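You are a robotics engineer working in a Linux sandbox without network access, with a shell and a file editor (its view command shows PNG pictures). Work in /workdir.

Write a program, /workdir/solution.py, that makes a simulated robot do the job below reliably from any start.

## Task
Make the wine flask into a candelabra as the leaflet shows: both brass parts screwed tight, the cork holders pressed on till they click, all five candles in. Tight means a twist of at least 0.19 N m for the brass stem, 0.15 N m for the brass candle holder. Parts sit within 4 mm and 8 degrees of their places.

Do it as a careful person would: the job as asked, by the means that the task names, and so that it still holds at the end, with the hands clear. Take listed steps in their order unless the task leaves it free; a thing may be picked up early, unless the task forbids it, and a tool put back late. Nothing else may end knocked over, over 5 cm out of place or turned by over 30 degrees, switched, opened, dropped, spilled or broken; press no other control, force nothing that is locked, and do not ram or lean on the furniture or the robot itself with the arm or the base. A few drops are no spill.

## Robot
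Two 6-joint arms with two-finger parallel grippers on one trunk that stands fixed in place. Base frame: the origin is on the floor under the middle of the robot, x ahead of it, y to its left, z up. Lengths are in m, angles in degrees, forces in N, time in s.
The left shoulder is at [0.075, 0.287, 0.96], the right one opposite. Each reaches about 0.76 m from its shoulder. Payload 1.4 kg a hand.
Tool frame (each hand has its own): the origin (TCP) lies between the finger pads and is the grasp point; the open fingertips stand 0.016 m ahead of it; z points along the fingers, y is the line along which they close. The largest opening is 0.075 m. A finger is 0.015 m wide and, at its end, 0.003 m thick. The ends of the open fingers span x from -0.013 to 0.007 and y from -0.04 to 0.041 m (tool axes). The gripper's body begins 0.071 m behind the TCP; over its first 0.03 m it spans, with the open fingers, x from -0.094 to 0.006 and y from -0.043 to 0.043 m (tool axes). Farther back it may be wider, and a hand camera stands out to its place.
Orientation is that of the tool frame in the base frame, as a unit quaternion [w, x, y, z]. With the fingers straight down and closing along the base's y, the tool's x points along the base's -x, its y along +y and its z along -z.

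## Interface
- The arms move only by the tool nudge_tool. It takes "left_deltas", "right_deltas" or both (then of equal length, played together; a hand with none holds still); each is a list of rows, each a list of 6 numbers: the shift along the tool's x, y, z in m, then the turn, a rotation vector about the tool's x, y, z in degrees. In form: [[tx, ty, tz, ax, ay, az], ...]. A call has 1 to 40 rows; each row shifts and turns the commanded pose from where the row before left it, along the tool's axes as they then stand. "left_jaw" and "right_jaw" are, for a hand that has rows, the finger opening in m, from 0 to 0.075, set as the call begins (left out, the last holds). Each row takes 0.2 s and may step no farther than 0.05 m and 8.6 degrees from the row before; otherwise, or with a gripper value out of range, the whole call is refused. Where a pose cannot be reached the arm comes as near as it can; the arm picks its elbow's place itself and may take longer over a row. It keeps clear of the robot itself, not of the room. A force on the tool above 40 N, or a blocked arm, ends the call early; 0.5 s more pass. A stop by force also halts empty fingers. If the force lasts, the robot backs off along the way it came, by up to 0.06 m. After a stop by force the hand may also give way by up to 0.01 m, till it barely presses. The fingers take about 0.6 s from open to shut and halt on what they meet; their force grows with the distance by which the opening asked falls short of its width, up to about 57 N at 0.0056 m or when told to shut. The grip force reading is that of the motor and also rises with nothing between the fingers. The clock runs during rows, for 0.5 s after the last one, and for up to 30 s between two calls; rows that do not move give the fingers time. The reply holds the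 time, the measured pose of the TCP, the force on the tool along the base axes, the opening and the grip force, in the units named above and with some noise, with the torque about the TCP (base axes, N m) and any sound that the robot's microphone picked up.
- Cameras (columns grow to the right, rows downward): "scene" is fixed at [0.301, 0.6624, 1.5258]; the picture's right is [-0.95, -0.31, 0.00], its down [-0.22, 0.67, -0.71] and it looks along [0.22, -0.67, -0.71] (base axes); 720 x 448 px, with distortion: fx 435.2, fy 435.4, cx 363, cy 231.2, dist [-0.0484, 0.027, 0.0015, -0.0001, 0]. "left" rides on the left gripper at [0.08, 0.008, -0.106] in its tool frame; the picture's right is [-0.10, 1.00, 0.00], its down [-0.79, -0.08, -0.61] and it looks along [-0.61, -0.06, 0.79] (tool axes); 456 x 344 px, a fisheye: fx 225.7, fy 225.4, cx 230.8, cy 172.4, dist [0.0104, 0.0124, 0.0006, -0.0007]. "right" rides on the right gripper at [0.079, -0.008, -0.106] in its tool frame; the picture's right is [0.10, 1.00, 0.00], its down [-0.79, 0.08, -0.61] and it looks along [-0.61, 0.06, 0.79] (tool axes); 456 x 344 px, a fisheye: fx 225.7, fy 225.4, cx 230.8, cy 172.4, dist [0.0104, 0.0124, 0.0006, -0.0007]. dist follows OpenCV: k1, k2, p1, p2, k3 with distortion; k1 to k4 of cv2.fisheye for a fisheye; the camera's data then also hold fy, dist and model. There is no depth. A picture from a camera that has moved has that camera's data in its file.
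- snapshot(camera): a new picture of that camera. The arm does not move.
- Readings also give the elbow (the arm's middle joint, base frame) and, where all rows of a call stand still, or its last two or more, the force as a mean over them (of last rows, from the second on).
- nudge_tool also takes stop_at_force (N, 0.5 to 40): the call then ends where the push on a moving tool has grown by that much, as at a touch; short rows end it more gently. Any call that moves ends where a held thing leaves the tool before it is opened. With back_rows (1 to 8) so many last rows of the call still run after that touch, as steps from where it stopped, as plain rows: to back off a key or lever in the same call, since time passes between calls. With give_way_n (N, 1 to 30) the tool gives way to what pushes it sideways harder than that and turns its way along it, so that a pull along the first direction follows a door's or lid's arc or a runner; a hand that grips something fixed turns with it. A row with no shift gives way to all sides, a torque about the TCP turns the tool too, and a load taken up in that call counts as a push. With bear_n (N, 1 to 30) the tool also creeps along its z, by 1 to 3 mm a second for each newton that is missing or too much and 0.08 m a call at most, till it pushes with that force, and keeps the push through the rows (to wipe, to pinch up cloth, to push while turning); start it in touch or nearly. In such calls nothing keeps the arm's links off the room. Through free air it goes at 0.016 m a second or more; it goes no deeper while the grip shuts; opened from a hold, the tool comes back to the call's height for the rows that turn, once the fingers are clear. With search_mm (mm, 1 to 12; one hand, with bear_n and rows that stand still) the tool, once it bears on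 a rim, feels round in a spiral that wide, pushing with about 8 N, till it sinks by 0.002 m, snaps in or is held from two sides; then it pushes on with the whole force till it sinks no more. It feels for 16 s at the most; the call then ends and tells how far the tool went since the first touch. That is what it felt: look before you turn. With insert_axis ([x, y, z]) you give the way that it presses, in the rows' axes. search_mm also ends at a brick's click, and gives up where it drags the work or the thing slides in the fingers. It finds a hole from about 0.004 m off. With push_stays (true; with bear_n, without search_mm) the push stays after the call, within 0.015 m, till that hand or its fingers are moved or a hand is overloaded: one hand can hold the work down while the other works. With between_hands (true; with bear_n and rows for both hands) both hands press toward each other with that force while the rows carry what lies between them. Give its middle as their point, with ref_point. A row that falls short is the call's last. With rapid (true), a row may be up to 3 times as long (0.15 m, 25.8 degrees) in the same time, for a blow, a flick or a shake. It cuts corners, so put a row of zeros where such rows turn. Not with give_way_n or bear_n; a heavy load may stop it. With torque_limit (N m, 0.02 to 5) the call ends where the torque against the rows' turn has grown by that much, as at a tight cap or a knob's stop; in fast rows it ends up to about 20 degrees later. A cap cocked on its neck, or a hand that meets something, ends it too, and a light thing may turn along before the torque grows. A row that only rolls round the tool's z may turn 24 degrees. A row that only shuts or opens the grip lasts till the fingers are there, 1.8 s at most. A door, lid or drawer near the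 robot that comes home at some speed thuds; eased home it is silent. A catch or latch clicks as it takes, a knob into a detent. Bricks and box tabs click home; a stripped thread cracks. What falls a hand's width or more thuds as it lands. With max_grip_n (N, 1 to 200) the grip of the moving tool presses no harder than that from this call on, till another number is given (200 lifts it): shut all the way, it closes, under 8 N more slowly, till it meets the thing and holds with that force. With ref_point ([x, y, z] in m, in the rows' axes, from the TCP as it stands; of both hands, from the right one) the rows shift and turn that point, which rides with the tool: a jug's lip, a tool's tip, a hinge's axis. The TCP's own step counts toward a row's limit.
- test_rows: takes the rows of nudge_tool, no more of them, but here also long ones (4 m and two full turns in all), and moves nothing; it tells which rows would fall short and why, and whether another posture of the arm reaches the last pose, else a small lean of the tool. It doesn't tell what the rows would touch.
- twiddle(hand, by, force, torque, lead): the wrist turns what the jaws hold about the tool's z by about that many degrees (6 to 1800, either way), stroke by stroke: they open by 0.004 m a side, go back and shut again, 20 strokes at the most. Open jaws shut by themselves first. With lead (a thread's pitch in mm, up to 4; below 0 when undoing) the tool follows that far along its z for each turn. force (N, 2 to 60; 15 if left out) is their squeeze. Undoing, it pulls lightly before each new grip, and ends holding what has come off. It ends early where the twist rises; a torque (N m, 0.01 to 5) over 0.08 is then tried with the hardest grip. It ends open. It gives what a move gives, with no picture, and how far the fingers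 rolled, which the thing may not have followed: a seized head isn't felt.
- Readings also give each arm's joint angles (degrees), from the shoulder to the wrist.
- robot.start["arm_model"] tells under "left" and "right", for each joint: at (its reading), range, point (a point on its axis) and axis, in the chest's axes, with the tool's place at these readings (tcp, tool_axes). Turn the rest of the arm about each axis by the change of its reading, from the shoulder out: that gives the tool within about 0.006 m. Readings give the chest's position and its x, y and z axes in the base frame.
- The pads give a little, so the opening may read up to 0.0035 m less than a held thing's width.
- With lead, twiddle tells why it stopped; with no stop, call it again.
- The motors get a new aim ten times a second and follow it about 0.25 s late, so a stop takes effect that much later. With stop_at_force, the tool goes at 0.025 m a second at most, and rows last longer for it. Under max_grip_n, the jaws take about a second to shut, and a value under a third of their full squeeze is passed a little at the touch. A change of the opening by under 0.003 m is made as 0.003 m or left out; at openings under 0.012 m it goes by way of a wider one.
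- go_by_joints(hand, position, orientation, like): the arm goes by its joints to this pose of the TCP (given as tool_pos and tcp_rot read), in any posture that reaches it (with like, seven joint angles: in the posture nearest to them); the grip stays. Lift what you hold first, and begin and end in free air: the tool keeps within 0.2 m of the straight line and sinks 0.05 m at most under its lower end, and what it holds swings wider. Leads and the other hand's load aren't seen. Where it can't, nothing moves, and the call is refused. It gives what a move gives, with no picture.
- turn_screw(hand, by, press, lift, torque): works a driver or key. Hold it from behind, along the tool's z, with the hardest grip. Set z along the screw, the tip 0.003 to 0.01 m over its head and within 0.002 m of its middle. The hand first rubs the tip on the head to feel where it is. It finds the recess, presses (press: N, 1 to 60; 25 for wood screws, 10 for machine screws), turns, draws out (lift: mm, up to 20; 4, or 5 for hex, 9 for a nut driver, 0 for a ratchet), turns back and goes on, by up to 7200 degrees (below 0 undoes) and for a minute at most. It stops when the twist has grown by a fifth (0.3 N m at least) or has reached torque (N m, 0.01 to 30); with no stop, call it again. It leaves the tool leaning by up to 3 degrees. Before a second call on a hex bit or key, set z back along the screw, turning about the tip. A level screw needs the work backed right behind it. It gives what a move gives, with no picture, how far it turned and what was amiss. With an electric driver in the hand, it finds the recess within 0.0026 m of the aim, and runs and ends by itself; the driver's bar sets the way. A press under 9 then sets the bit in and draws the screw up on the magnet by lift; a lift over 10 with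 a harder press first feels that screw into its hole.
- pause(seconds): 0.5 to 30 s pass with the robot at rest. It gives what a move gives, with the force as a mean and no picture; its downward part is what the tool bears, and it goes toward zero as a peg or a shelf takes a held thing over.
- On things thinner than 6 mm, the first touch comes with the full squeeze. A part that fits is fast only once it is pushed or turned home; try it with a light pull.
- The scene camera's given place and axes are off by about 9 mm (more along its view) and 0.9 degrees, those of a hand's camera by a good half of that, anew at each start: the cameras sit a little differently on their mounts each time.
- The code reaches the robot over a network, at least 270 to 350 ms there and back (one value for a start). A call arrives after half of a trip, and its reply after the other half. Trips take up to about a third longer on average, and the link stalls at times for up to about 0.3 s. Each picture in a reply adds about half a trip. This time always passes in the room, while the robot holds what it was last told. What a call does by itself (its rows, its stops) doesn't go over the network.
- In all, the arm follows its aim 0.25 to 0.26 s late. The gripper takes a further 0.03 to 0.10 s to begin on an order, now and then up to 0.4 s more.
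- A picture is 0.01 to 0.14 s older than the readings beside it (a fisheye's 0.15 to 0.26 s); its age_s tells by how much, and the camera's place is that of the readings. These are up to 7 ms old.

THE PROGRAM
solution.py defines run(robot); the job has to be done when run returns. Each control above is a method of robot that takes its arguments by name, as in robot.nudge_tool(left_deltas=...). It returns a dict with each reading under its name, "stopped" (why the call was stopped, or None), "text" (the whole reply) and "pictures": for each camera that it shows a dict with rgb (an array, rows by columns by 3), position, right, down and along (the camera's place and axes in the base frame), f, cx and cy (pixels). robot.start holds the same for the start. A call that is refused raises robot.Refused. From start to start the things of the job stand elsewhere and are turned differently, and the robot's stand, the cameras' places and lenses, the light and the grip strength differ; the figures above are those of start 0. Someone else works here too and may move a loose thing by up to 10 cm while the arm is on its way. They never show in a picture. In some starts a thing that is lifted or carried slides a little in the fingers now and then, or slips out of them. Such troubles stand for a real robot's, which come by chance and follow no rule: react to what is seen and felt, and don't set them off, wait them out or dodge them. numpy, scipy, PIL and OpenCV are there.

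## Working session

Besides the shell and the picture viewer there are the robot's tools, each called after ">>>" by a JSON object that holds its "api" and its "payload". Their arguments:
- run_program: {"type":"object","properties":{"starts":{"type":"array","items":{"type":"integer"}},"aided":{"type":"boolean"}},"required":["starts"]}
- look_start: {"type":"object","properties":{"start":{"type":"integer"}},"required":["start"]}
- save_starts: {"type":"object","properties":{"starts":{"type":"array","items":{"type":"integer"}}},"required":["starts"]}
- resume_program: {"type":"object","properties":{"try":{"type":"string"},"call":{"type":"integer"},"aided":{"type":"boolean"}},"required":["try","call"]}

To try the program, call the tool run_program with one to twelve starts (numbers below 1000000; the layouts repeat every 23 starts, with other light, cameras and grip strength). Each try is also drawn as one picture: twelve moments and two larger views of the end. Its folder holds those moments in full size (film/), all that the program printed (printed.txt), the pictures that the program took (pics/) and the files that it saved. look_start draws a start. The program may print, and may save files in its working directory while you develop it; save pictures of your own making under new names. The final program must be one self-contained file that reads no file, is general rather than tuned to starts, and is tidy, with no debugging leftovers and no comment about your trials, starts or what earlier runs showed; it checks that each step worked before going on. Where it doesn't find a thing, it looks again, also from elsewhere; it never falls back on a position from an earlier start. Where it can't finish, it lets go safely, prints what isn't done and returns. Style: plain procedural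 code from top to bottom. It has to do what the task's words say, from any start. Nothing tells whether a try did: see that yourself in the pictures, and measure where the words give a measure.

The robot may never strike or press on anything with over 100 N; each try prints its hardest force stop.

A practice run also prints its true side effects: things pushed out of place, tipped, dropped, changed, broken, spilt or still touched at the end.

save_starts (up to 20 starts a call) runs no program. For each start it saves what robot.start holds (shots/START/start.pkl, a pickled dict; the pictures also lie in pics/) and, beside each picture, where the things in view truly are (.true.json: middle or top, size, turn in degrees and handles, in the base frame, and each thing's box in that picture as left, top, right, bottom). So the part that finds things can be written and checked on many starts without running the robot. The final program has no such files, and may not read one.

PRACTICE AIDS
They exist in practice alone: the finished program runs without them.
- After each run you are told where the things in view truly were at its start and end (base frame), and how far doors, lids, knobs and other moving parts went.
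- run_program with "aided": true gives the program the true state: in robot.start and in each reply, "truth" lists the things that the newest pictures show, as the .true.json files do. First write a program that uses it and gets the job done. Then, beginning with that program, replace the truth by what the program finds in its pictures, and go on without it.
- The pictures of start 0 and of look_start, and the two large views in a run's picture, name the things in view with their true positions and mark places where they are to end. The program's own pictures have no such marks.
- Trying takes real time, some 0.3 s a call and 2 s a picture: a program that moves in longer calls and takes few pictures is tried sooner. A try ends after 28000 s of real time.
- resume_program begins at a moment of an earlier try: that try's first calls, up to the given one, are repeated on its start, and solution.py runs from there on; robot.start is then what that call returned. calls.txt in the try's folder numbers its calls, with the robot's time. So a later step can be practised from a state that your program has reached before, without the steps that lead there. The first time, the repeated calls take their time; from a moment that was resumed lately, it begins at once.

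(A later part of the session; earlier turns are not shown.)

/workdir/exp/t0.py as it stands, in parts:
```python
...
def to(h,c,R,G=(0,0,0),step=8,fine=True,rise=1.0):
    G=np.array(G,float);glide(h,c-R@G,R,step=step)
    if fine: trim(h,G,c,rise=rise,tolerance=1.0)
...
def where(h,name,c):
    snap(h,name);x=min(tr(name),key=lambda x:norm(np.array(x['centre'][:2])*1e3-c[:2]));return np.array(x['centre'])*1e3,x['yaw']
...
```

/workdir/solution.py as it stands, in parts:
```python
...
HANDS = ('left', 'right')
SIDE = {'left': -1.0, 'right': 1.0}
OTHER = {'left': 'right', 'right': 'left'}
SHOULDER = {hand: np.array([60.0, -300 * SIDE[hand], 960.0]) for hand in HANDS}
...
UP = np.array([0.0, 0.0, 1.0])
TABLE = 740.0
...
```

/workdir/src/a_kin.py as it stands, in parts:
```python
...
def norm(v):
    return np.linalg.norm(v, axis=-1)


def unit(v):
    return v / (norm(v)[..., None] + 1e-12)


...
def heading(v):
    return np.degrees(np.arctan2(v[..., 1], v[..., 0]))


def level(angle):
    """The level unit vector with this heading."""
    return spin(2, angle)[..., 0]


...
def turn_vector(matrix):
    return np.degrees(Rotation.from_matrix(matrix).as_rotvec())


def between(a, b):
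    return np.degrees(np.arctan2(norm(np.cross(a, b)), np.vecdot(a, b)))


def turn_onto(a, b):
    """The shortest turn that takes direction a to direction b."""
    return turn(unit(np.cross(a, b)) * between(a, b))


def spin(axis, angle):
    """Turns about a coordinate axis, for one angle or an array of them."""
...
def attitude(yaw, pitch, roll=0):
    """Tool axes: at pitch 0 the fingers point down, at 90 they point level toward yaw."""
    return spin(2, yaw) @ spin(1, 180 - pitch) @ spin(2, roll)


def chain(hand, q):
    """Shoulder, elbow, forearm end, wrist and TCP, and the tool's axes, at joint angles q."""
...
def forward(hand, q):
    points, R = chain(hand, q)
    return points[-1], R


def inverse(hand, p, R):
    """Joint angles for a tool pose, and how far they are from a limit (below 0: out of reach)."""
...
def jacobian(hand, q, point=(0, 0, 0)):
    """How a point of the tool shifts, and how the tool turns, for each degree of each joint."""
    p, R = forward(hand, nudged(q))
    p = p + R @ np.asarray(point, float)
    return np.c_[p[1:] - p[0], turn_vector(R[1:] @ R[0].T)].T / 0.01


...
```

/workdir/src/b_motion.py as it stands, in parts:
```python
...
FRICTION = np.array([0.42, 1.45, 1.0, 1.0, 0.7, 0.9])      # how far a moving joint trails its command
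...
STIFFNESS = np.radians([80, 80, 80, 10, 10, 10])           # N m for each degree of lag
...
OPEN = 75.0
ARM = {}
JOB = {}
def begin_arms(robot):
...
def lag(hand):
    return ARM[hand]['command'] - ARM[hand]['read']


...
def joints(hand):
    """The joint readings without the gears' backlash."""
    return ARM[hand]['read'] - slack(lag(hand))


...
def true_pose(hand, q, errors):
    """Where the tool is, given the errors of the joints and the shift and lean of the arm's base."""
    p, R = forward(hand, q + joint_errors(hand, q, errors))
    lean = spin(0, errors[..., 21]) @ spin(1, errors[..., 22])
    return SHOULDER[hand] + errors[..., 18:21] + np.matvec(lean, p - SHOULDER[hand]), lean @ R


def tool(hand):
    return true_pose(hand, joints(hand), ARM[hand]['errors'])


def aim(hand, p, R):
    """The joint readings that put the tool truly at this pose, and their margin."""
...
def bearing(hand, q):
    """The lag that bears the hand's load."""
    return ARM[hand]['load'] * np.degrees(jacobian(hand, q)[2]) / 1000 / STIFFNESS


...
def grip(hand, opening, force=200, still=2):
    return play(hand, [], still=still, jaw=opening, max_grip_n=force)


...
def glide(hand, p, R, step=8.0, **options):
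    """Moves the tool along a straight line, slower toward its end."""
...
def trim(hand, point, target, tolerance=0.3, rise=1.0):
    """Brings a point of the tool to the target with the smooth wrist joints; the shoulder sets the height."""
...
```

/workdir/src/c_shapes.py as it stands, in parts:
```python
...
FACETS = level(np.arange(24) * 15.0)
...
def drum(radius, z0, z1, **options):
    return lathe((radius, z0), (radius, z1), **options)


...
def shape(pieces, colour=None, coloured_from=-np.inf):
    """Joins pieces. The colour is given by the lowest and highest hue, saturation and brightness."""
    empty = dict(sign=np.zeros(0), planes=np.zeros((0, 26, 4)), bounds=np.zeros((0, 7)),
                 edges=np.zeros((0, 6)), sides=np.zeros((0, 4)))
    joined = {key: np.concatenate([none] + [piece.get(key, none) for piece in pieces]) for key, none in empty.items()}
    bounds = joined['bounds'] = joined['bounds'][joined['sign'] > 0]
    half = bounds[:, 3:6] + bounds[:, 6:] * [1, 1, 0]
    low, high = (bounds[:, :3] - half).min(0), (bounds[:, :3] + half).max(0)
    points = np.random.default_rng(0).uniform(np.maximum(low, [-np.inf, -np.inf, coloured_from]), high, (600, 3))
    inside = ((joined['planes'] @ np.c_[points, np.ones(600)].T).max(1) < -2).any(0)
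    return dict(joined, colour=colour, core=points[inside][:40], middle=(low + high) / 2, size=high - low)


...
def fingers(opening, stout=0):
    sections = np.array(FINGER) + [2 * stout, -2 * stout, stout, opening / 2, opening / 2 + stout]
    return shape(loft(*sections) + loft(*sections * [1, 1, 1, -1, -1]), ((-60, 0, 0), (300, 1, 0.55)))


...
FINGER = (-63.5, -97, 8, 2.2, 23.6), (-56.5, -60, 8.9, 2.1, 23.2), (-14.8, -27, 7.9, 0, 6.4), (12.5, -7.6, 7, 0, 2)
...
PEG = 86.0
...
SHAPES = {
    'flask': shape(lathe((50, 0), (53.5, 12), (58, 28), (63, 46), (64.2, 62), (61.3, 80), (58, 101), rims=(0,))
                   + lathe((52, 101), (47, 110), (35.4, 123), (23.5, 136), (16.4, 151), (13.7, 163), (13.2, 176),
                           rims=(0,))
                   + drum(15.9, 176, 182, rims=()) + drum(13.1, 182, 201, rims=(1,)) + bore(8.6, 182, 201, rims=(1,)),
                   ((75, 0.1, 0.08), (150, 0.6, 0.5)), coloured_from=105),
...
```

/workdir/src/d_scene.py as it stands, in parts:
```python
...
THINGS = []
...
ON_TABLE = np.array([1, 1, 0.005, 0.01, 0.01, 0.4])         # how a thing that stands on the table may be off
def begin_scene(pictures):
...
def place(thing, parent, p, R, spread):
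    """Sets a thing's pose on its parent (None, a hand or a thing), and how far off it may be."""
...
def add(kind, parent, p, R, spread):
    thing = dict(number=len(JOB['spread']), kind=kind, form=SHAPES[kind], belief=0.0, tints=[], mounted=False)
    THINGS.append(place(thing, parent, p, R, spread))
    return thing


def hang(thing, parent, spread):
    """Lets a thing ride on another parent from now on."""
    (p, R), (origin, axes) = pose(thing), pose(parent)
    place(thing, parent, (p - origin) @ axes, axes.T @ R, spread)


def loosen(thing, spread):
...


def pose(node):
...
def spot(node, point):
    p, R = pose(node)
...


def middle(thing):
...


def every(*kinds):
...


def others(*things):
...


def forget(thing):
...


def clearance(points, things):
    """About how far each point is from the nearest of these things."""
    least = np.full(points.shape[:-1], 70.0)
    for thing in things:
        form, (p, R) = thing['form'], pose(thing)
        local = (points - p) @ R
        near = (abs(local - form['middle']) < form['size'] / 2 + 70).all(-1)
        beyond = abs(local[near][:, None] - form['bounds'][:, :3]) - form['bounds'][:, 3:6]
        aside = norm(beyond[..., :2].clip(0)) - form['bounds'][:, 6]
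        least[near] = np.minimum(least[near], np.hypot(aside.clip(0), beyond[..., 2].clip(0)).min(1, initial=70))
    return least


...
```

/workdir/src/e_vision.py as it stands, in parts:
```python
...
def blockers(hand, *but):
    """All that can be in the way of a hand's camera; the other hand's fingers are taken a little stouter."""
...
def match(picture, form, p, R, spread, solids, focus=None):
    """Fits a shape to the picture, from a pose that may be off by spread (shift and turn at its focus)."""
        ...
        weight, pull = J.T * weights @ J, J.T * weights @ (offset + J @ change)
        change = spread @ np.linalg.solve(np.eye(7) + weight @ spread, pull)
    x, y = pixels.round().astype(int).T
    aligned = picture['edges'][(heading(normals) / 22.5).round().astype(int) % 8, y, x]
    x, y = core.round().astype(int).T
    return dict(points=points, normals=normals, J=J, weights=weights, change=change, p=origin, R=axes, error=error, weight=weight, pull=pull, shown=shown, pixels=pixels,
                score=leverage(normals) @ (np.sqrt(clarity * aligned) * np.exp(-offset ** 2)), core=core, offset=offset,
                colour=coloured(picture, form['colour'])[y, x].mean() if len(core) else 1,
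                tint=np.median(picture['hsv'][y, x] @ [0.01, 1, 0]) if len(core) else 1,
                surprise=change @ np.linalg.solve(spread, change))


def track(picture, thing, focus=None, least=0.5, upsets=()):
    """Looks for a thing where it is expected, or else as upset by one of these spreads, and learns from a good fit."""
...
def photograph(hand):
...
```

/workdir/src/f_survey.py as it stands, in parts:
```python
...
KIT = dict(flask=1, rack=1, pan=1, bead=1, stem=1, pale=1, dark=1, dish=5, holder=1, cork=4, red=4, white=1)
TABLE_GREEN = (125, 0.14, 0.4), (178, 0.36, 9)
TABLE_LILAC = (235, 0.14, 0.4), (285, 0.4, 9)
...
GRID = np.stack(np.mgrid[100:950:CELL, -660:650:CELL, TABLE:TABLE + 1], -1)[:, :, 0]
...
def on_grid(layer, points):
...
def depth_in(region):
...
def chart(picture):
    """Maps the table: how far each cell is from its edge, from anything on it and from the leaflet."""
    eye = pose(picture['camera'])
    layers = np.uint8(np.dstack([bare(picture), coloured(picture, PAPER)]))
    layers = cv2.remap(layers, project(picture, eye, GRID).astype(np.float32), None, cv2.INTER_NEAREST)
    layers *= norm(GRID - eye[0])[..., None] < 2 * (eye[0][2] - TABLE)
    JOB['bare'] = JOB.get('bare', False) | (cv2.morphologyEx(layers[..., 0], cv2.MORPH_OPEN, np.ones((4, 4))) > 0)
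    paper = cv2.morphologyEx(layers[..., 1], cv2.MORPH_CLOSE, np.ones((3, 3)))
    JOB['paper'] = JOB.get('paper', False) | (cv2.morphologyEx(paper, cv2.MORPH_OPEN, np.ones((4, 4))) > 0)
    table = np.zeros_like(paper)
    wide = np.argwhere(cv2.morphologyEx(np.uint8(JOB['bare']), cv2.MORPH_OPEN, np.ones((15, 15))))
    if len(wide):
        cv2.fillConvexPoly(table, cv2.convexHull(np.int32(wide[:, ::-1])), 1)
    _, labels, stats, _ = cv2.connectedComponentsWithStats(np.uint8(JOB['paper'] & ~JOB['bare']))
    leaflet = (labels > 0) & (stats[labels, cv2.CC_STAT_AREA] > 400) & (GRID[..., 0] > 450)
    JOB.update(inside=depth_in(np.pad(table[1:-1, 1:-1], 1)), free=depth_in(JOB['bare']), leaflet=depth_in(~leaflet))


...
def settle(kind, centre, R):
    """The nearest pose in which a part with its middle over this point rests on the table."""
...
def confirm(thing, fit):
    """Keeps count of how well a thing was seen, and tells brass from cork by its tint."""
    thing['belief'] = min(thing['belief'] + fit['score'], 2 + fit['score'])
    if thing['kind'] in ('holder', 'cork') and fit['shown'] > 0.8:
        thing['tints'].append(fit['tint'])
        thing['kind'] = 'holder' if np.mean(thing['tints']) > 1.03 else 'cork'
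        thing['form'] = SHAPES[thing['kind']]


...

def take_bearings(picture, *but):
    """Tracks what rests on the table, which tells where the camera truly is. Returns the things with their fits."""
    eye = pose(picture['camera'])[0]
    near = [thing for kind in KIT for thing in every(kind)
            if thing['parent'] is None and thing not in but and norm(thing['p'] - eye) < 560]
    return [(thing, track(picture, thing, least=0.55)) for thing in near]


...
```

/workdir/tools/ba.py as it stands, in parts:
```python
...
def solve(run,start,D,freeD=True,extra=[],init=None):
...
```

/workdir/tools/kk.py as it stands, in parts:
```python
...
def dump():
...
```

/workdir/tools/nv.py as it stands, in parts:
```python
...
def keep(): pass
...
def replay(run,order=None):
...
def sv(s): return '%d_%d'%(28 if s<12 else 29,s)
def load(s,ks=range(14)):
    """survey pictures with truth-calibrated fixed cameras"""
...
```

```bash
cd /workdir && python3 - <<'E'
def sub(f,a,b):
    s=open(f).read();assert a in s,(f,a);open(f,'w').write(s.replace(a,b))
sub('src/e_vision.py',"tint=np.median(picture['hsv'][y, x] @ [0.01, 1, 0]) if len(core) else 1,","tints=picture['hsv'][y, x],")
sub('src/f_survey.py','''    """Keeps count of how well a thing was seen, and tells brass from cork by its tint."""
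    thing['belief'] = min(thing['belief'] + fit['score'], 2 + fit['score'])
    if thing['kind'] in ('holder', 'cork') and fit['shown'] > 0.8:
        thing['tints'].append(fit['tint'])
        thing['kind'] = 'holder' if np.mean(thing['tints']) > 1.03 else 'cork'
        thing['form'] = SHAPES[thing['kind']]
''','''    """Keeps count of how well a thing was seen, and tells parts of one shape apart by their tint."""
    thing['belief'] = min(thing['belief'] + fit['score'], 2 + fit['score'])
    for kinds, (weights, limit) in TWINS.items():
        if thing['kind'] in kinds and len(fit['tints']) > 30:
            thing['tints'].append(np.median(fit['tints'] @ weights))
            thing['kind'] = kinds[int(np.mean(thing['tints']) > limit)]
            thing['form'] = SHAPES[thing['kind']]
''')
sub('src/f_survey.py',"TABLE_GREEN =","TWINS = {('cork', 'holder'): ([0.01, 1, 0], 1.03), ('dark', 'pale'): ([0, 0, 1], 0.66)}\nTABLE_GREEN =")
sub('src/f_survey.py','''    JOB.update(inside=depth_in(np.pad(table[1:-1, 1:-1], 1)), free=depth_in(JOB['bare']), leaflet=depth_in(~leaflet))
''','''    clutter = cv2.morphologyEx(table * ~JOB['bare'] * (abs(GRID[..., 1] + 100) > 450), cv2.MORPH_OPEN, np.ones((12, 12)))
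    JOB.update(inside=depth_in(np.pad(table[1:-1, 1:-1], 1)), free=depth_in(JOB['bare']),
               leaflet=depth_in(~leaflet), clutter=depth_in(clutter == 0))
''')
sub('src/c_shapes.py','''    return dict(joined, colour=colour, core=points[inside][:40], middle=(low + high) / 2, size=high - low)
''','''    skin = np.concatenate([joined['edges'][::11, :3]] + [r * FACETS[::2] + [x, 0, z] for x, r, z, _ in joined['sides'][::-20]])
    return dict(joined, colour=colour, core=points[inside][:40], skin=skin, middle=(low + high) / 2, size=high - low)
''')
s=open('src/d_scene.py').read().replace('70.0)','90.0)').replace('+ 70).all','+ 90).all').replace('initial=70','initial=90');open('src/d_scene.py','w').write(s)
E
cat > src/g_plan.py <<'E'
# ---------------------------------------------------------------- planning ways, views and grasps

PINCH = np.array([0.0, 0.0, 10.0])          # the middle of the rounded fingertips, in tool axes
CAMERA_TILT = 37.7
PLATFORM = np.array([[0, 0, 830], [190, 410, 45]])      # the robot's own stand: middle and half size
LINKS = np.array([(0, 70), (0.33, 55), (0.66, 55), (1, 75), (1.25, 80),     # balls from shoulder (0) to wrist (3)
                  (1.5, 62), (1.7, 54), (1.85, 48), (2, 48), (2.5, 48), (3, 45)])
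SWEEP = np.array([7, 7, 6, 4, 3, 2])        # about how far the hand goes for a degree of each joint
HOLDS = {                                   # width, heights at which to pinch, squeeze in N
    'flask': (28, [168], 200), 'stem': (36, [11], 200), 'pan': (58, [9.5], 40), 'dark': (18, [9.5], 200),
    'pale': (18, [9.5], 200), 'bead': (26, [13], 40), 'dish': (44, [9], 40), 'holder': (27.6, [17], 200),
    'cork': (24, [17], 200), 'red': (13, [30, 45, 60], 30), 'white': (13, [30, 45, 60], 30)}


@cache
def hand_balls(opening):
    """Balls (x, y, z, radius) that fill a hand with its camera, in tool axes."""
    sections = np.array(FINGER + ((16, -2, 2, 0, 1),))
    filling = [(x, y, -80, 22) for x in (-86, -61, -36, -11) for y in (-32, 0, 32)]
    filling += [(-44, 0, -125, 40), (10, 0, -122, 18), (45, 0, -122, 18), (89, 0, -121, 31)]
    for z in (15, 11, 3, -6, -16, -28, -41, -54):
        back, front, inner, outer = (np.interp(z, sections[:, 0], column) for column in sections.T[1:])
        r = (outer - inner) / 2
        filling += [(x, side * (opening / 2 + inner + r), z, r)
                    for x in np.linspace(back + r, front - r, 2 + (z < 0)) for side in (-1, 1)]
    return np.array(filling)


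def balls(hand, q, opening, held=None):
    """The centres and radii of balls that fill an arm and what it holds."""
    local = hand_balls(round(opening))
    if held:
        local = np.r_[local, np.pad(held['p'] + held['form']['skin'] @ held['R'].T, ((0, 0), (0, 1)))]
    p, R = true_pose(hand, q, ARM[hand]['errors'])
    links = (1 - abs(LINKS[:, :1] - np.arange(4))).clip(0) @ np.stack(chain(hand, q)[0][:4], -2)
    return np.concatenate([links, p[..., None, :] + local[:, :3] @ R.mT], -2), np.r_[LINKS[:, 1], local[:, 3]]


def room(points, things, hand=None):
    """About how far points are from these things, from this hand's arm and from all that stands around."""
    height = points[..., 2] - TABLE
    limits = [clearance(points, things), height, 870 - points[..., 0],
              norm((abs(points - PLATFORM[0]) - PLATFORM[1]).clip(0))]
    if JOB.get('surveyed'):
        limits += [np.maximum(on_grid(JOB['leaflet'], points - height[..., None] * [0.3, 0, 0]), height - 330),
                   np.maximum(on_grid(JOB['clutter'], points), height - 100)]
    else:
        limits.append(np.maximum(330 - points[..., 0], height - 215))
    if hand:
        centres, radii = balls(hand, joints(hand), ARM[hand]['opening'], ARM[hand]['held'])
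        limits.append((cdist(points.reshape(-1, 3), centres) - radii - 5).min(1).reshape(height.shape))
    return np.min(limits, 0)


def gaps(hand, q, opening, things=None):
    """How far an arm keeps from these things; with none given, with its load and from all else."""
    held = ARM[hand]['held'] if things is None else None
    centres, radii = balls(hand, q, opening, held)
    centres, radii = centres[:, 5:], radii[5:]
    free = room(centres, others(held), OTHER[hand]) if things is None else room(centres, things)
    free = np.minimum(free, norm((centres - SHOULDER[hand])[..., :2]) - 70 + 200 * (radii > 46)) - radii
    if held:
        return np.minimum(free.min(1), 5 + 0.4 * on_grid(JOB['inside'], forward(hand, q)[0]))
    return free.min(1)


def spare(hand, q, opening, ends, wanted):
    """By how much the gaps are wider than needed; near the ends of a way, less is needed."""
    gap = gaps(hand, np.r_[ends, q], opening)
    return gap[2:] - np.minimum(wanted, (gap[:2] - 3 + wanted / 100 * cdist(q * SWEEP, ends * SWEEP)).min(1))


def waypoints(hand, ends):
    """Random joint angles above and behind both ends of a way, and in the free air between."""
    p, R = forward(hand, ends)
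    offsets = DICE.normal(size=(30, 2, 3)) * 0.3 + DICE.random((30, 2, 1)) * UP - DICE.random((30, 2, 1)) * R[..., 2]
    near = inverse(hand, p + unit(offsets) * np.geomspace(25, 330, 30)[:, None, None], R)
    swing, reach, height, pitch = DICE.uniform([-60, 220, -110, 0], [60, 450, 140, 60], (40, 4)).T
    far = inverse(hand, SHOULDER[hand] + reach[:, None] * level(swing) + np.outer(height, UP), attitude(swing, pitch))
    return np.concatenate([q[margin > 3] for q, margin in (near, far)])


def route(hand, goal, opening):
    """A clear way through joint space, or None. Only the legs of the shortest way so far are tested."""
    ends = np.array([joints(hand), goal])
    for wanted in (22, 14, 7):
        nodes = waypoints(hand, ends)
        nodes = np.r_[ends, nodes[spare(hand, nodes, opening, ends, wanted) > 0]]
        lengths = cdist(nodes * SWEEP, nodes * SWEEP) + 50
        costs = lengths.copy()
        for _ in range(150):
            onward, path = dijkstra(costs, indices=1, return_predecessors=True)[1], [0]
            if onward[0] < 0:
                break
            while path[-1] != 1:
                path.append(onward[path[-1]])
            untested = [(a, b) for a, b in zip(path, path[1:]) if costs[a, b] == lengths[a, b]]
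            if not untested:
                return nodes[path]
            a, b = untested[0]
            clear = spare(hand, np.linspace(nodes[a], nodes[b], int(lengths[a, b] / 12)), opening, ends, wanted).min() > 0
            costs[a, b] = costs[b, a] = 0.7 * lengths[a, b] if clear else np.inf
    return None


def travel(hand, p, R, jaw=None):
    """Takes the tool to a pose by a clear way, easing into and out of each leg."""
    goal, margin = aim(hand, p, R)
    path = route(hand, goal, ARM[hand]['opening']) if margin > 0 else None
    if path is None:
        raise RuntimeError('no clear way for the %s arm' % hand)
    rows = []
    for a, b in zip(path, path[1:]):
        count = int(max(norm((b - a) * SWEEP) / 36, norm(b - a) / 6)) + 3
        rows += list(a + np.outer(0.5 - 0.5 * np.cos(np.linspace(0, np.pi, count)[1:]), b - a))
    follow(hand, rows, still=3)
    if jaw is not None and abs(jaw - ARM[hand]['opening']) > 3:
        grip(hand, jaw)


def park(hand):
    p = np.array([250, -400 * SIDE[hand], 1030])
    if norm(tool(hand)[0] - p) > 30:
        travel(hand, p, attitude(0, 20))


def viewpoint(hand, target, slopes, across=np.zeros(3)):
    """The cost and the pose of the best view of a point: near, clear, not through the fingers, across a direction."""
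    distance, swing, slope, aside, above = DICE.uniform([170, -80, slopes[0], -25, 12],
                                                        [360, 80, slopes[1], 25, 28], (900, 5)).T
    swing += heading(target - SHOULDER[hand])
    sight = attitude(swing, 90 - slope)[..., 2]
    R = attitude(swing + aside, 90 - slope - CAMERA_TILT + above)
    p = target - distance[:, None] * sight - R @ ARM[hand]['camera']['p']
    q, margin = aim(hand, p, R)
    cost = np.where(margin > 4, distance / 80 + 3 * (sight @ across) ** 2 + (aside / 50) ** 2, np.inf)
    ok = np.isfinite(cost)
    gap = gaps(hand, q[ok], ARM[hand]['opening'])
    view = room(target - sight[ok, None] * np.arange(45, 170, 12)[:, None], THINGS, OTHER[hand]).min(1)
    cost[ok] += np.where(gap > 18, 20 / gap.clip(1), np.inf) + 12 / (view.clip(0) + 3)
    return cost.min(), hand, p[cost.argmin()], R[cost.argmin()]


def wide(kind):
    """How far the fingers open around a part."""
    return min(OPEN, HOLDS[kind][0] + (14 if kind in ('red', 'white') else 24))


@cache
def grasps(kind):
    """Tool poses in a part's axes, by grasp and by the part's symmetry, and how poor each grasp is."""
    wooden = kind in ('dark', 'pale')
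    ways = [(-27 * wooden, height, 0, pitch, min(2, ((pitch - 37) / 20) ** 2))
            for height in HOLDS[kind][1] for pitch in range(-110, 111, 5)]
    if wooden:
        ways += [(-PEG, 23, yaw, pitch, 8) for yaw in range(0, 360, 15) for pitch in range(0, 50, 15)]
    x, height, yaw, pitch, poor = np.array(ways).T
    symmetries = spin(2, np.arange(0, 360, 180 if wooden else 10))
    R = symmetries @ attitude(yaw, pitch)[:, None]
    return np.matvec(symmetries, np.c_[x, 0 * x, height][:, None]) - R @ PINCH, R, poor[:, None]


def efforts(hand, kind, p, R, rise, things):
    """How awkward it is to come down to each tool pose from this far above; infinite where it can't be done."""
    cost = np.where((abs(R[..., 2, 1]) < 0.12), 0.0, np.inf)
    for height, opening in ((4, wide(kind)), (rise, wide(kind)), (rise / 3, HOLDS[kind][0])):
        ok = np.isfinite(cost)
        q, margin = aim(hand, p[ok] + height * UP, R[ok])
        gap = np.zeros(len(q))
        gap[margin > 4] = gaps(hand, q[margin > 4], opening, things)
        strain = 5 / margin.clip(1) + ((q[:, 4] - 90) / 90) ** 2 + (q[:, 5] / 120) ** 2
        cost[ok] += np.where(gap > 4, strain + 6 / gap.clip(1), np.inf)
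    return cost


def options(kind, p, R, rise, things):
    """The efforts of holding a part at this pose, by hand, grasp and symmetry."""
    points, axes, _ = grasps(kind)
    return np.array([efforts(hand, kind, p + points @ R.T, R @ axes, rise, things) for hand in HANDS])


def lift_of(thing):
    return 20 if thing['kind'] == 'flask' else 60


def picks(thing, ghosts=()):
    return options(thing['kind'], *pose(thing), lift_of(thing), others(thing) + list(ghosts)) + grasps(thing['kind'])[2]


def best_grasp(kind, here, there):
    """The cost, the hand and the grasp that suit two sets of options best."""
    total = here + there.min(2, keepdims=True)
    hand, *index = np.unravel_index(total.argmin(), total.shape)
    return total.min(), HANDS[hand], [part[tuple(index)] for part in grasps(kind)[:2]]


def holding(thing, p, R):
    """The tool pose that brings a held thing to this pose."""
    R = R @ thing['R'].T
    return p - R @ thing['p'], R


def handiest(thing, p, R, rise):
    """Of the turns that leave a held part looking the same, the one that is easiest for the arm."""
    turns = R @ spin(2, np.arange(0, 360, 180 if thing['kind'] in ('dark', 'pale') else 5))
    cost = efforts(thing['parent'], thing['kind'], *holding(thing, p, turns), rise, others(thing))
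    if np.isinf(cost.min()):
        raise RuntimeError('the %s does not lie in the fingers as it should' % thing['kind'])
    return turns[cost.argmin()]


def free_places(thing, ghosts, count):
    """Random poses in which a part would rest on the bare table with room around it."""
    found = []
    for cell in DICE.permutation(GRID[(JOB['free'] > 20) & (GRID[..., 0] < 600) & (abs(GRID[..., 1] + 50) < 480)])[:1500]:
        p, R = settle(thing['kind'], cell, spin(2, DICE.uniform(0, 360)) @ pose(thing)[1])
        skin = p + thing['form']['skin'] @ R.T
        if (on_grid(JOB['free'], skin).min() > 8 and on_grid(JOB['inside'], skin).min() > 35
                and clearance(skin, others(thing) + ghosts).min() > 24):
            found.append((p, R))
            if len(found) == count:
                break
    return found


E
cat > src/h_task.py <<'E'
# ---------------------------------------------------------------- looking round

SURVEY = (300, 120, 0, 3, 75), (370, 240, -25, 12, 0), (300, 400, 0, 0, 75), (370, 300, 45, 20, 40), (430, 120, 10, 27, 0)


def survey():
    """Each hand looks over its half of the table, at several openings so that it gets to know its fingers."""
    for hand in HANDS:
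        p, R = tool(hand)
        if p[2] < 990:
            glide(hand, np.r_[p[:2], 1000], R, step=30)
    for hand in sorted(HANDS, key=lambda hand: SIDE[hand] * tool(hand)[0][1]):
        park(hand)
    for hand in HANDS:
        for x, y, yaw, pitch, opening in SURVEY:
            travel(hand, np.array([x, -SIDE[hand] * y, 1005]), attitude(-SIDE[hand] * yaw, pitch), opening)
            study(photograph(hand))
        park(hand)
    JOB['surveyed'] = True


def look_at(target):
    """Studies a spot of the table from above, with whichever hand sees it better."""
    cost, hand, p, R = min(viewpoint(hand, target + 15 * UP, (45, 85)) for hand in HANDS)
    if cost < np.inf:
        travel(hand, p, R)
        study(photograph(hand))
        park(hand)


def search(kinds, views):
    """Looks into the least seen corners till all things of these kinds are known."""
    for _ in range(views):
        for kind, count in KIT.items():
            ranked = sorted(every(kind), key=lambda thing: -thing['belief'] - 9 * thing['mounted'])
            for thing in ranked[count:]:
                say('surplus', kind, middle(thing))
                forget(thing)
                JOB['unseen'] += norm(GRID - middle(thing)) < 60
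        if all(len(every(kind)) == KIT[kind] for kind in kinds):
            return
        wanted = (JOB['inside'] > 15) & (JOB['leaflet'] > 10) & (JOB['clutter'] > 10) & (clearance(GRID, THINGS) > 12)
        wanted = wanted * (GRID[..., 0] < 790) * (abs(GRID[..., 1] + 40) < 560) * JOB['unseen'] * (1.1 - JOB['bare'])
        target = GRID.reshape(-1, 3)[(cv2.GaussianBlur(wanted, (0, 0), 8) * (wanted > 0)).argmax()]
        say('search', [k for k in kinds if len(every(k)) != KIT[k]], target)
        JOB['unseen'] *= np.where(norm(GRID - target) < 70, 0.4, 1)
        look_at(target)


def lose(thing, why):
    """Gives up what was known of a thing, so that it is searched for anew, first of all nearby."""
    JOB['unseen'] = 0.03 + np.exp(-(norm((GRID - middle(thing))[..., :2]) / 150) ** 2)
    forget(thing)
    raise RuntimeError('the %s %s' % (thing['kind'], why))


# ---------------------------------------------------------------- picking up and putting down

IN_FINGERS = np.array([1.5, 0.4, 1.5, 2, 3, 2])     # how a thing may lie off in the fingers


def fetch(thing, hand, grasp):
    """Picks a thing up, looking at it again and again on the way down."""
    width, _, squeeze = HOLDS[thing['kind']]
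    rise = lift_of(thing)
    say('fetch', thing['kind'], hand, middle(thing).round(), 'pitch', between(pose(thing)[1] @ grasp[1][:, 2], -UP).round())
    park(OTHER[hand])
    grip(hand, wide(thing['kind']))
    travel(hand, spot(thing, grasp[0]) + max(rise, 50) * UP, pose(thing)[1] @ grasp[1])
    heights = [max(rise, 50), 28, 8, 0]
    while heights:
        picture, expected = photograph(hand), middle(thing)
        track(picture, ARM[hand]['fingers'], least=0.45)
        take_bearings(picture, thing)
        if not track(picture, thing, upsets=[8 * ON_TABLE])['good'] and heights[0] > 10:
            lose(thing, 'is not where it was')
        p, R = spot(thing, grasp[0]), pose(thing)[1] @ grasp[1]
        say('  at', heights[0], (tool(hand)[0] - p).round(1), 'moved', (middle(thing) - expected).round(1))
        if norm(middle(thing) - expected) < 5:
            heights.pop(0)
        if heights:
            glide(hand, p + heights[0] * UP, R, step=8 if heights[0] else 3, still=2)
    trim(hand, PINCH, p + R @ PINCH, 1.2, 1.5)
    grip(hand, 0, squeeze)
    say('  got', ARM[hand]['opening'], (tool(hand)[0] - p).round(1))
    if not (3 if thing['kind'] in ('dark', 'pale') else width - 6) < ARM[hand]['opening'] < width + 5:
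        let_go(hand, thing, rise)
        lose(thing, 'was not caught')
    hang(thing, hand, IN_FINGERS)
    thing['p'][1] -= (thing['p'] + thing['R'] @ (grasp[0] + grasp[1] @ PINCH))[1]
    ARM[hand].update(held=thing, load=15.5 * (thing['kind'] == 'flask'))
    p, R = tool(hand)
    glide(hand, p + rise * UP, R, still=3)
    check_hold(photograph(hand), thing)


def check_hold(picture, thing):
    """Makes sure that a thing is still in the fingers, and sees how it lies there."""
    hand = thing['parent']
    if ARM[hand]['opening'] < 2:
        ARM[hand].update(held=None, load=0.0)
        JOB['fallen'].add(thing['kind'])
        lose(thing, 'slipped out of the fingers')
    loosen(thing, 0.1 * IN_FINGERS)
    fit = track(picture, thing, least=0.4, upsets=[3 * IN_FINGERS])
    say('  hold', picture['hand'][0], '%.2f %.0f' % (fit['score'], fit['surprise']), fit['upset'].any(), thing['p'].round(1), thing['R'][:, 2].round(2))
    return fit['good']


def let_go(hand, thing, rise):
    """Takes the strain off the arm, opens the fingers and lifts them away."""
    ARM[hand].update(held=None, load=0.0)
    play(hand, [joints(hand)])
    p, R = tool(hand)
    grip(hand, wide(thing['kind']))
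    glide(hand, p + rise * UP, R, still=3)


def put_down(thing, p, R):
    """Stands a held thing on the table."""
    hand, rise = thing['parent'], lift_of(thing)
    R = handiest(thing, p, R, rise)
    say('put', thing['kind'], p.round())
    (glide if thing['kind'] == 'flask' else travel)(hand, *holding(thing, p + rise * UP, R))
    for height in (8, 0):
        picture = photograph(hand)
        take_bearings(picture)
        check_hold(picture, thing)
        glide(hand, *holding(thing, p + height * UP, R), step=8 if height else 3, still=2)
    while ARM[hand]['load'] > 1:
        ARM[hand]['load'] -= 5
        glide(hand, *holding(thing, p, R))
    place(thing, None, *settle(thing['kind'], middle(thing), pose(thing)[1]), 3 * ON_TABLE)
    let_go(hand, thing, max(rise, 50))
    picture = photograph(hand)
    take_bearings(picture, thing)
    chart(picture)
    if not track(picture, thing, upsets=[8 * ON_TABLE])['good']:
        lose(thing, 'is not where it was put')


def shift(thing, goal, ghosts):
    """Moves a part to a free place, if it can to one from which it can be taken to its goal."""
    kind, here, plans = thing['kind'], picks(thing), []
    for p, R in free_places(thing, ghosts, 40):
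        there = options(kind, p, R, lift_of(thing), others(thing) + ghosts)
        cost, hand, grasp = best_grasp(kind, here, there)
        onward = min(best_grasp(kind, there + grasps(kind)[2], goal)[0], 40 - np.isfinite(there).any(2).sum() / 10)
        plans.append((cost + 2 * onward + norm(p - middle(thing)) / 300, len(plans), hand, grasp, p, R))
        if len(plans) > 11 and min(plans)[0] < 25:
            break
    if not plans or np.isinf(min(plans)[0]):
        raise RuntimeError('the %s cannot be got at' % kind)
    _, _, hand, grasp, p, R = min(plans)
    say('shift', kind, min(plans)[0], len(plans))
    fetch(thing, hand, grasp)
    put_down(thing, p, R)


# ---------------------------------------------------------------- bringing the flask within reach of both hands

CROWN = shape(drum(108, 212, 262) + drum(29, 180, 290))     # the room that the candelabra will take


def ghost(form, p):
    return dict(form=form, parent=None, p=p, R=np.eye(3))


def loose_parts():
    return [thing for thing in THINGS if thing['parent'] is None and thing['kind'] not in ('flask', 'rack')]


def in_the_way(flask, site):
    way = np.linspace(flask['p'], site, 12)
    return [thing for thing in loose_parts() + every('rack')
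            if clearance(way[1:], [thing]).min() < min(76, clearance(way[:1], [thing])[0])]


def choose_site(flask):
    """A place before the robot that takes the least clearing."""
    stuck = [thing for thing in loose_parts() if np.isinf(picks(thing).min())] + every('rack')
    sites = []
    for site in np.stack(np.mgrid[370:451:10, -60:41:10, TABLE:TABLE + 1], -1).reshape(-1, 3):
        near = [thing for thing in loose_parts() + every('rack') if clearance(site[None], [thing])[0] < 90]
        cost = sum(50 if thing in stuck else 0.5 for thing in in_the_way(flask, site) + near)
        cost += norm((site[:2] - [400, -10]) / [22, 30]) ** 2 + max(0, 68 - on_grid(JOB['inside'], site))
        sites.append((cost, *site))
    return np.array(min(sites)[1:])


def set_flask():
    search(KIT, 4)
    search(['flask'], 6)
    if not every('flask'):
        raise RuntimeError('the flask was not found')
    flask = every('flask')[0]
    site = choose_site(flask)
    say('site', site, 'from', flask['p'].round())
    if norm(site - flask['p']) > 20:
        ghosts = [ghost(CROWN, site)] + [ghost(flask['form'], p) for p in np.linspace(flask['p'], site, 5)]
        while in_the_way(flask, site):
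            shift(min(in_the_way(flask, site), key=lambda thing: picks(thing).min()), np.zeros((1, 1, 1)), ghosts)
            keep()
        pitch = between(grasps('flask')[1][..., 2], -UP)
        there = options('flask', site, flask['R'], lift_of(flask), others(flask)) + ((pitch - 20) / 8) ** 2
        cost, hand, grasp = best_grasp('flask', picks(flask), there)
        if np.isinf(cost):
            raise RuntimeError('the flask cannot be got at')
        fetch(flask, hand, grasp)
        put_down(flask, site, np.eye(3))
    flask['mounted'] = True


def lay_out():
    """Fetches forward the parts that the candelabra will bar the way to."""
    search(KIT, 8)
    ghosts = [ghost(CROWN, every('flask')[0]['p'])]
    for thing in loose_parts():
        if picks(thing).min() < np.inf and picks(thing, ghosts).min() > picks(thing).min() + 2.5:
            shift(thing, np.zeros((1, 1, 1)), ghosts)


# ---------------------------------------------------------------- putting parts on

HOVER = 16


def mounted(kind):
    return [thing for thing in every(kind) if thing['mounted']]


def seat_pose(kind, base, seat, height=0.0):
    """The pose of a part this high over its seat. The wooden arms go across and along the table."""
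    R = turn_onto(UP, pose(base)[1][:, 2])
    if kind in ('dark', 'pale'):
        R = R @ spin(2, 90 + (heading(pose(mounted('dark')[0])[1][:, 0]) if kind == 'pale' else 0))
    return spot(base, seat + height * UP), R


def bring(kind, base, seat, entry):
    """Picks up the handiest part of a kind so that it can go on its seat, if need be after shifting it."""
    for _ in range(5):
        if len(every(kind)) == len(mounted(kind)):
            search([kind], 12)
        parts = [thing for thing in every(kind) if not thing['mounted']]
        if not parts:
            raise RuntimeError('no %s was found' % kind)
        goal = options(kind, *seat_pose(kind, base, seat), entry + HOVER, others(*parts))
        goal += np.where(grasps(kind)[2] > 2, np.inf, 0)
        plans = [(*best_grasp(kind, picks(thing), goal), thing) for thing in parts]
        cost, hand, grasp, thing = min(plans, key=lambda plan: plan[0])
        if cost < np.inf:
            say('bring', kind, cost)
            fetch(thing, hand, grasp)
            return thing
        shift(min(parts, key=lambda thing: picks(thing).min()), goal, [])
    raise RuntimeError('no way was found to bring the %s' % kind)


def inspect(hand, focus, held=None):
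    """Looks at what is built around a point, and at the part that is held there."""
    picture = photograph(hand)
    for thing in sorted(THINGS, key=lambda thing: middle(thing)[2]):
        if thing['mounted'] and clearance(focus[None], [thing])[0] < 50:
            track(picture, thing, focus if thing['form']['size'].max() > 90 else None, least=0.45)
    if held:
        check_hold(picture, held)
    return picture


def dip(hand, point, drop):
    """Lowers a point of the tool by the shoulder alone, so that no other joint's friction jerks it aside."""
    q = joints(hand)
    step = np.eye(6)[1] * drop / -jacobian(hand, q, point)[2, 1]
    return follow(hand, np.linspace(q, q + step, int(abs(drop) / 1.5) + 2)[1:], still=2)


def line_up(thing, base, seat, entry, symmetry, bias):
    """Brings a held part just over where it goes on, by what both hands see."""
    hand = thing['parent']
    for _ in range(7):
        mouth, R = seat_pose(thing['kind'], base, seat, entry)
        for looking in HANDS:
            inspect(looking, mouth, thing)
        mouth, R = seat_pose(thing['kind'], base, seat, entry)
        arc = jacobian(hand, joints(hand), thing['p'])[:3, 1]
        p, axes = pose(thing)
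        gap = p[2] - mouth[2]
        miss = norm(mouth + bias + gap * arc / arc[2] - p)
        askew = between(axes[:, 2], R[:, 2])
        say('  line', (p - mouth).round(2), 'miss %.2f askew %.1f' % (miss, askew), 'yaw', turn_vector(axes @ (R @ symmetry).T).round(1))
        if miss < 0.4 and askew < 2.5 and 1 < gap < 6:
            return
        if miss > 4 or askew > 2.5 or not 1.5 < gap < 6:
            gap = 4 if miss < 4 and askew < 5 else 10
            glide(hand, *holding(thing, mouth + gap * UP, R @ symmetry), step=3)
        trim(hand, thing['p'], mouth + bias + gap * arc / arc[2], 0.25, 1.8)


def mount(kind, base, seat, *entries):
    """Puts a part on its seat. The entries are the heights over the seat at which it may catch."""
    seat = np.array(seat, float)
    thing = ARM['left']['held'] or ARM['right']['held'] or bring(kind, base, seat, entries[0])
    keep()
    hand = thing['parent']
    p, R = seat_pose(kind, base, seat)
    symmetry = R.T @ handiest(thing, p, R, entries[0] + HOVER)
    travel(hand, *holding(thing, p + (entries[0] + HOVER) * UP, R @ symmetry))
    cost, watcher, *view = viewpoint(OTHER[hand], p + (entries[0] - 10) * UP, (5, 25), np.cross(tool(hand)[1][:, 1], UP))
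    say('  watch', cost, norm(view[0] + view[1] @ ARM[watcher]['camera']['p'] - p - entries[0] * UP).round())
    if cost < np.inf:
        travel(watcher, *view)
    for entry in entries:
        for attempt in range(8):
            line_up(thing, base, seat, entry, symmetry, min(1, 0.25 * attempt) * level(137.5 * attempt))
            mouth = spot(base, seat + entry * UP)
            dip(hand, thing['p'], pose(thing)[0][2] - mouth[2] + 6)
            for looking in HANDS:
                inspect(looking, mouth, thing)
            off = pose(thing)[0] - spot(base, seat + entry * UP)
            say('  DIP', kind, attempt, off.round(1), lag(hand).round(1))
            if off[2] < -3 and norm(off[:2]) < 2.5:
                break
            dip(hand, thing['p'], off[2] - 5)
        else:
            raise RuntimeError('the %s does not go on' % kind)
    if entries[-1] > 6:
        glide(hand, tool(hand)[0] + spot(base, seat) - pose(thing)[0], tool(hand)[1], step=4, still=2)
    say('  down', (pose(thing)[0] - spot(base, seat)).round(1))
    if kind == 'cork':
        press_held(thing, base, seat)
    hang(thing, base, [0.3, 0.3, 0.4, 1, 1, 2 * (kind in ('dark', 'pale'))])
    thing.update(p=seat.copy(), R=turn_onto(thing['R'][:, 2], UP) @ thing['R'], mounted=True)
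    let_go(hand, thing, min(entries[0] + HOVER, 35))
    for looking in HANDS:
        fit = track(photograph(looking), thing, least=0.4, upsets=[np.array([1, 1, 4, 4, 4, 3])])
        say('  ON', kind, looking[0], '%.2f' % fit['score'], fit['upset'].any(), (thing['p'] - seat).round(1), between(thing['R'][:, 2], UP).round(1))


def press_held(thing, base, seat):
    hand = thing['parent']
    p, R = tool(hand)
    for push in range(2, 27, 2):
        ARM[hand]['load'] = -push
        q = aim(hand, np.r_[p[:2], tool(hand)[0][2] - 1], R)[0]
        way = np.linalg.solve(jacobian(hand, q), [0, 0, -1, 0, 0, 0])
        text = play(hand, [q + bearing(hand, q) + FRICTION * np.tanh(30 * way)], still=2)
        inspect(OTHER[hand], spot(base, seat), thing)
        say('  press', push, (tool(hand)[0] - p).round(1), (pose(thing)[0] - spot(base, seat)).round(1))
        if 'click' in text or tool(hand)[0][2] < p[2] - 9:
            break


def twist(hand):
    """The clockwise torque that the hand exerts, judged by how far the joints trail their commands."""
    q = joints(hand)
    J = jacobian(hand, q, PINCH) * np.repeat([np.degrees(1e-3), 1], 3)[:, None]
    way = np.linalg.solve(J, [0, 0, 0, 0, 0, -1])
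    torques = (lag(hand) - bearing(hand, q) - FRICTION * np.tanh(20 * way)) * STIFFNESS
    likely = np.diag([3, 3, 6, 0.1, 0.1, 1]) ** 2
    noise = np.diag(FRICTION * STIFFNESS * [0.4, 0.6, 0.6, 0.5, 0.2, 0.15]) ** 2
    return -(likely @ J @ np.linalg.solve(J.T @ likely @ J + noise, torques))[5]


def swing(hand, centre, yaws, pitch, **options):
    """Turns the hand about the upright through its pinch."""
    R = attitude(yaws, pitch)
    follow(hand, aim(hand, centre - R @ PINCH, R)[0], **options)


def screw(kind, travel_down):
    """Turns a brass part clockwise, stroke by stroke, till it is down and takes a twist well over what is asked."""
    thing = mounted(kind)[0]
    pinch = (HOLDS[kind][1][0] + 1) * UP
    plans = []
    for hand in HANDS:
        for pitch in (25, 30, 35):
            yaws = heading(middle(thing) - SHOULDER[hand]) + np.arange(50, -51, -5)
            R = attitude(yaws, pitch)
            cost = efforts(hand, kind, spot(thing, pinch) - R @ PINCH, R, 20, others(thing))
            yaws = max(np.split(yaws, np.flatnonzero(cost > 6)), key=len)[1:]
            plans.append((-len(yaws), np.median(cost), hand, pitch, yaws))
    _, _, hand, pitch, yaws = min(plans)
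    say('screw', kind, hand, pitch, yaws[[0, -1]].round())
    park(OTHER[hand])
    grip(hand, wide(kind))
    R = attitude(yaws[0], pitch)
    travel(hand, spot(thing, pinch) - R @ PINCH + 20 * UP, R)
    twists = []
    for stroke in range(9 if kind == 'stem' else 22):
        for _ in range(2 if stroke == 0 else 1):
            loosen(thing, [0.1, 0.1, 0.5, 0.2, 0.2, 0])
            loosen(every('flask')[0], 0.5 * ON_TABLE)
            inspect(hand, spot(thing, pinch))
            if norm(spot(hand, PINCH) - spot(thing, pinch)) > 4:
                glide(hand, spot(thing, pinch) - R @ PINCH, R, step=4, still=2)
        centre = spot(thing, pinch)
        trim(hand, PINCH, centre, 1.2, 2)
        grip(hand, 0)
        friction = ARM[hand]['friction'].copy()
        ARM[hand]['load'] = -8.0
        felt = []
        for part in np.array_split(yaws, 4):
            swing(hand, centre, part, pitch)
            ARM[hand]['friction'] = friction.copy()
            felt.append(twist(hand))
        twists.append(felt)
        say('  stroke', stroke, np.array(felt), thing['p'].round(1), every('flask')[0]['p'].round(1), ARM[hand]['opening'], (spot(hand, PINCH) - centre).round(1))
        ARM[hand]['load'] = 0.0
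        play(hand, [joints(hand)])
        grip(hand, wide(kind))
        if (np.mean(twists[-2:], 1) - np.min(np.mean(twists, 1)) > 0.18).all():
            break
        swing(hand, centre, yaws[::-1], pitch, still=3)
    glide(hand, tool(hand)[0] + 20 * UP, tool(hand)[1])


def find_cross():
    """Sees how far the candelabra has turned."""
    arms = mounted('dark') + mounted('pale')
    for hand in HANDS:
        park(OTHER[hand])
        travel(hand, *viewpoint(hand, middle(arms[0]), (20, 60))[2:])
        picture = photograph(hand)
        solids = blockers(hand, *arms)
        spread = np.diag([2, 2, 2, 0.5, 0.5, 2.5]) ** 2
        scores = [sum(match(picture, arm['form'], pose(arm)[0], spin(2, angle) @ pose(arm)[1], spread, solids)['score']
                      for arm in arms) for angle in range(0, 180, 6)]
        say('cross', np.array(scores))
        loosen(every('flask')[0], 2 * ON_TABLE)
        for arm in arms:
            arm['R'] = spin(2, 6 * np.argmax(scores)) @ arm['R']
            loosen(arm, [0.3, 0.3, 0.2, 0.7, 0.7, 3])
        take_bearings(picture)
        for arm in arms:
            track(picture, arm)
        say('  heading', [heading(pose(arm)[1][:, 0]).round(1) for arm in arms])


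def attempt(step, action, *arguments):
    """Does a step, and tries again when something goes wrong."""
    say('STEP', step)
    keep()
    for _ in range(4):
        try:
            return action(*arguments)
        except RuntimeError as trouble:
            say('TROUBLE', step, trouble)
    raise RuntimeError(step)


def run(robot):
    if not resume(robot):
        begin_arms(robot)
        begin_scene(robot.start['pictures'])
        survey()
    if not mounted('flask'):
        attempt('flask', set_flask)
        attempt('lay out', lay_out)
    flask = mounted('flask')[0]
    if not mounted('stem'):
        attempt('stem', mount, 'stem', flask, [0, 0, 189], 12)
    stem = mounted('stem')[0]
    if not stem.get('tight'):
        attempt('screw stem', screw, 'stem', 5)
        stem['tight'] = True
    for kind, height, *entries in (('pan', 22, 60), ('dark', 32.4, 49.6), ('pale', 32.4, 42.6, 14), ('bead', 46.4, 35.6),
                                   ('dish', 70.4, 11.6), ('holder', 77, 5)):
        if not mounted(kind):
            attempt(kind, mount, kind, stem, [0, 0, height], *entries)
    holder = mounted('holder')[0]
    if not holder.get('tight'):
        attempt('screw holder', screw, 'holder', 4.4)
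        holder['tight'] = True
    if not holder.get('found'):
        attempt('cross', find_cross)
        holder['found'] = True
    pegs = sorted([(arm, x) for arm in every('dark', 'pale') for x in (-PEG, PEG)], key=lambda peg: -spot(peg[0], [peg[1], 0, 0])[0])
    for kind, height in (('dish', 14), ('cork', 16)):
        for arm, x in pegs:
            if not any(thing['parent'] is arm and thing['p'][0] * x > 0 for thing in mounted(kind)):
                attempt(kind, mount, kind, arm, [x, 0, height], 26.4 - height)
    for socket in sorted(mounted('cork') + [holder], key=lambda thing: -norm(middle(thing) - SHOULDER['right'])):
        if not any(thing['parent'] is socket for thing in THINGS):
            attempt('candle', mount, 'white' if socket is holder else 'red', socket, [0, 0, 12], 16)
    for hand in HANDS:
        park(hand)
E
cat > tools/dry.py <<'E'
# planning-only dry run on surveyed scenes: perfect arms, no pictures
from nv import *
import nv,os,traceback
VERB=len(sys.argv)>2
def scene(s):
    f='/workdir/v/scene%d.pkl'%s
    if not os.path.exists(f):
        replay(sv(s));pickle.dump((ARM,JOB,THINGS),open(f,'wb'))
    a,j,t=pickle.load(open(f,'rb'));ARM.update(a);JOB.clear();JOB.update(j);THINGS[:]=t
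ROWS=[0]
def play(hand,commands,still=1,jaw=None,pace=1.,**o):
    arm=ARM[hand];ROWS[0]+=len(commands)+still+5
    if jaw is not None:
        arm['opening']=jaw
        if jaw==0:
            t=min([t for t in THINGS if t['kind']!='rack'],key=lambda t:clearance(spot(hand,PINCH)[None],[t])[0]);arm['opening']=HOLDS[t['kind']][0]-1.
    return 'click'
def follow(hand,path,**o):
    ARM[hand]['read']=np.array(path[-1]);ARM[hand]['command']=np.array(path[-1]);ROWS[0]+=len(path)+6;return ''
def creep(hand,step): follow(hand,[joints(hand)+step])
OUT=[]
def say(*a):
    OUT.append(' '.join(('%.2f'%x if isinstance(x,float) else str(x)) for x in a))
    if VERB and not a[0].startswith('  ') or VERB and 'watch' in a[0]: print('%.0f'%(time.time()-t0),OUT[-1])
real={k:getattr(nv,k) for k in('track','study','chart','take_bearings','route')}
def route(*a):
    t=time.time();r=real['route'](*a)
    if time.time()-t>2: say('slow route',time.time()-t,r is not None)
    return r
for s in eval(sys.argv[1]):
    vars(nv).update(real);scene(s);t0=time.time();OUT.clear();ROWS[0]=0
    vars(nv).update(route=route,play=play,follow=follow,creep=creep,say=say,photograph=lambda h:dict(hand=h),track=lambda *a,**k:dict(good=True,score=1,surprise=0,upset=np.zeros(6),shown=1,colour=1),
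        study=lambda p:0,chart=lambda p:0,take_bearings=lambda *a,**k:[],resume=lambda r:True,find_cross=lambda:0)
    for h in HANDS: follow(h,[aim(h,np.array([250,-400*SIDE[h],1030]),attitude(0,20))[0]])
    JOB['surveyed']=True
    while len(every('cork'))<4: c=add('cork',None,[0,0,740],np.eye(3),ON_TABLE);c['p']=free_places(c,[],1)[0][0]
    try: nv.run(None);end='done'
    except RuntimeError as e: end='FAIL '+str(e)
    print(s,end,'cpu %.0f robot %.0f'%(time.time()-t0,ROWS[0]*.2),[o[5:] for o in OUT if o.startswith('site')][:1],'shifts',*[o.split()[1] for o in OUT if o.startswith('shift')],set(o for o in OUT if o.startswith('TROUBLE')),'slow',sum(o.startswith('slow') for o in OUT),flush=True)
E
./py tools/dry.py "[0]" v
```

```text
0 STEP flask
1 site [400.   0. 740.] from [ 575. -153.  740.]
4 shift bead 5.85 12
4 fetch bead left [425.  32. 752.] pitch 35.00
4 put bead [590. 220. 740.]
6 shift pan 7.29 12
6 fetch pan right [ 383. -110.  745.] pitch 35.00
6 put pan [ 500. -325.  740.]
7 shift dish 7.51 12
7 fetch dish left [516. -18. 744.] pitch 40.00
7 put dish [460. 195. 740.]
9 shift dish 7.97 12
9 fetch dish right [469. -93. 744.] pitch 35.00
9 put dish [ 455. -495.  740.]
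11 fetch flask right [ 575. -153.  841.] pitch 25.00
11 TROUBLE flask no clear way for the right arm
12 site [400. -10. 740.] from [ 575. -153.  740.]
13 fetch flask right [ 575. -153.  841.] pitch 25.00
13 TROUBLE flask no clear way for the right arm
14 site [400. -10. 740.] from [ 575. -153.  740.]
14 fetch flask right [ 575. -153.  841.] pitch 25.00
14 TROUBLE flask no clear way for the right arm
15 site [400. -10. 740.] from [ 575. -153.  740.]
16 fetch flask right [ 575. -153.  841.] pitch 25.00
16 TROUBLE flask no clear way for the right arm
0 FAIL flask cpu 16 robot 160 ['[400.   0. 740.] from [ 575. -153.  740.]'] shifts bead pan dish dish {'TROUBLE flask no clear way for the right arm'} slow 0
```

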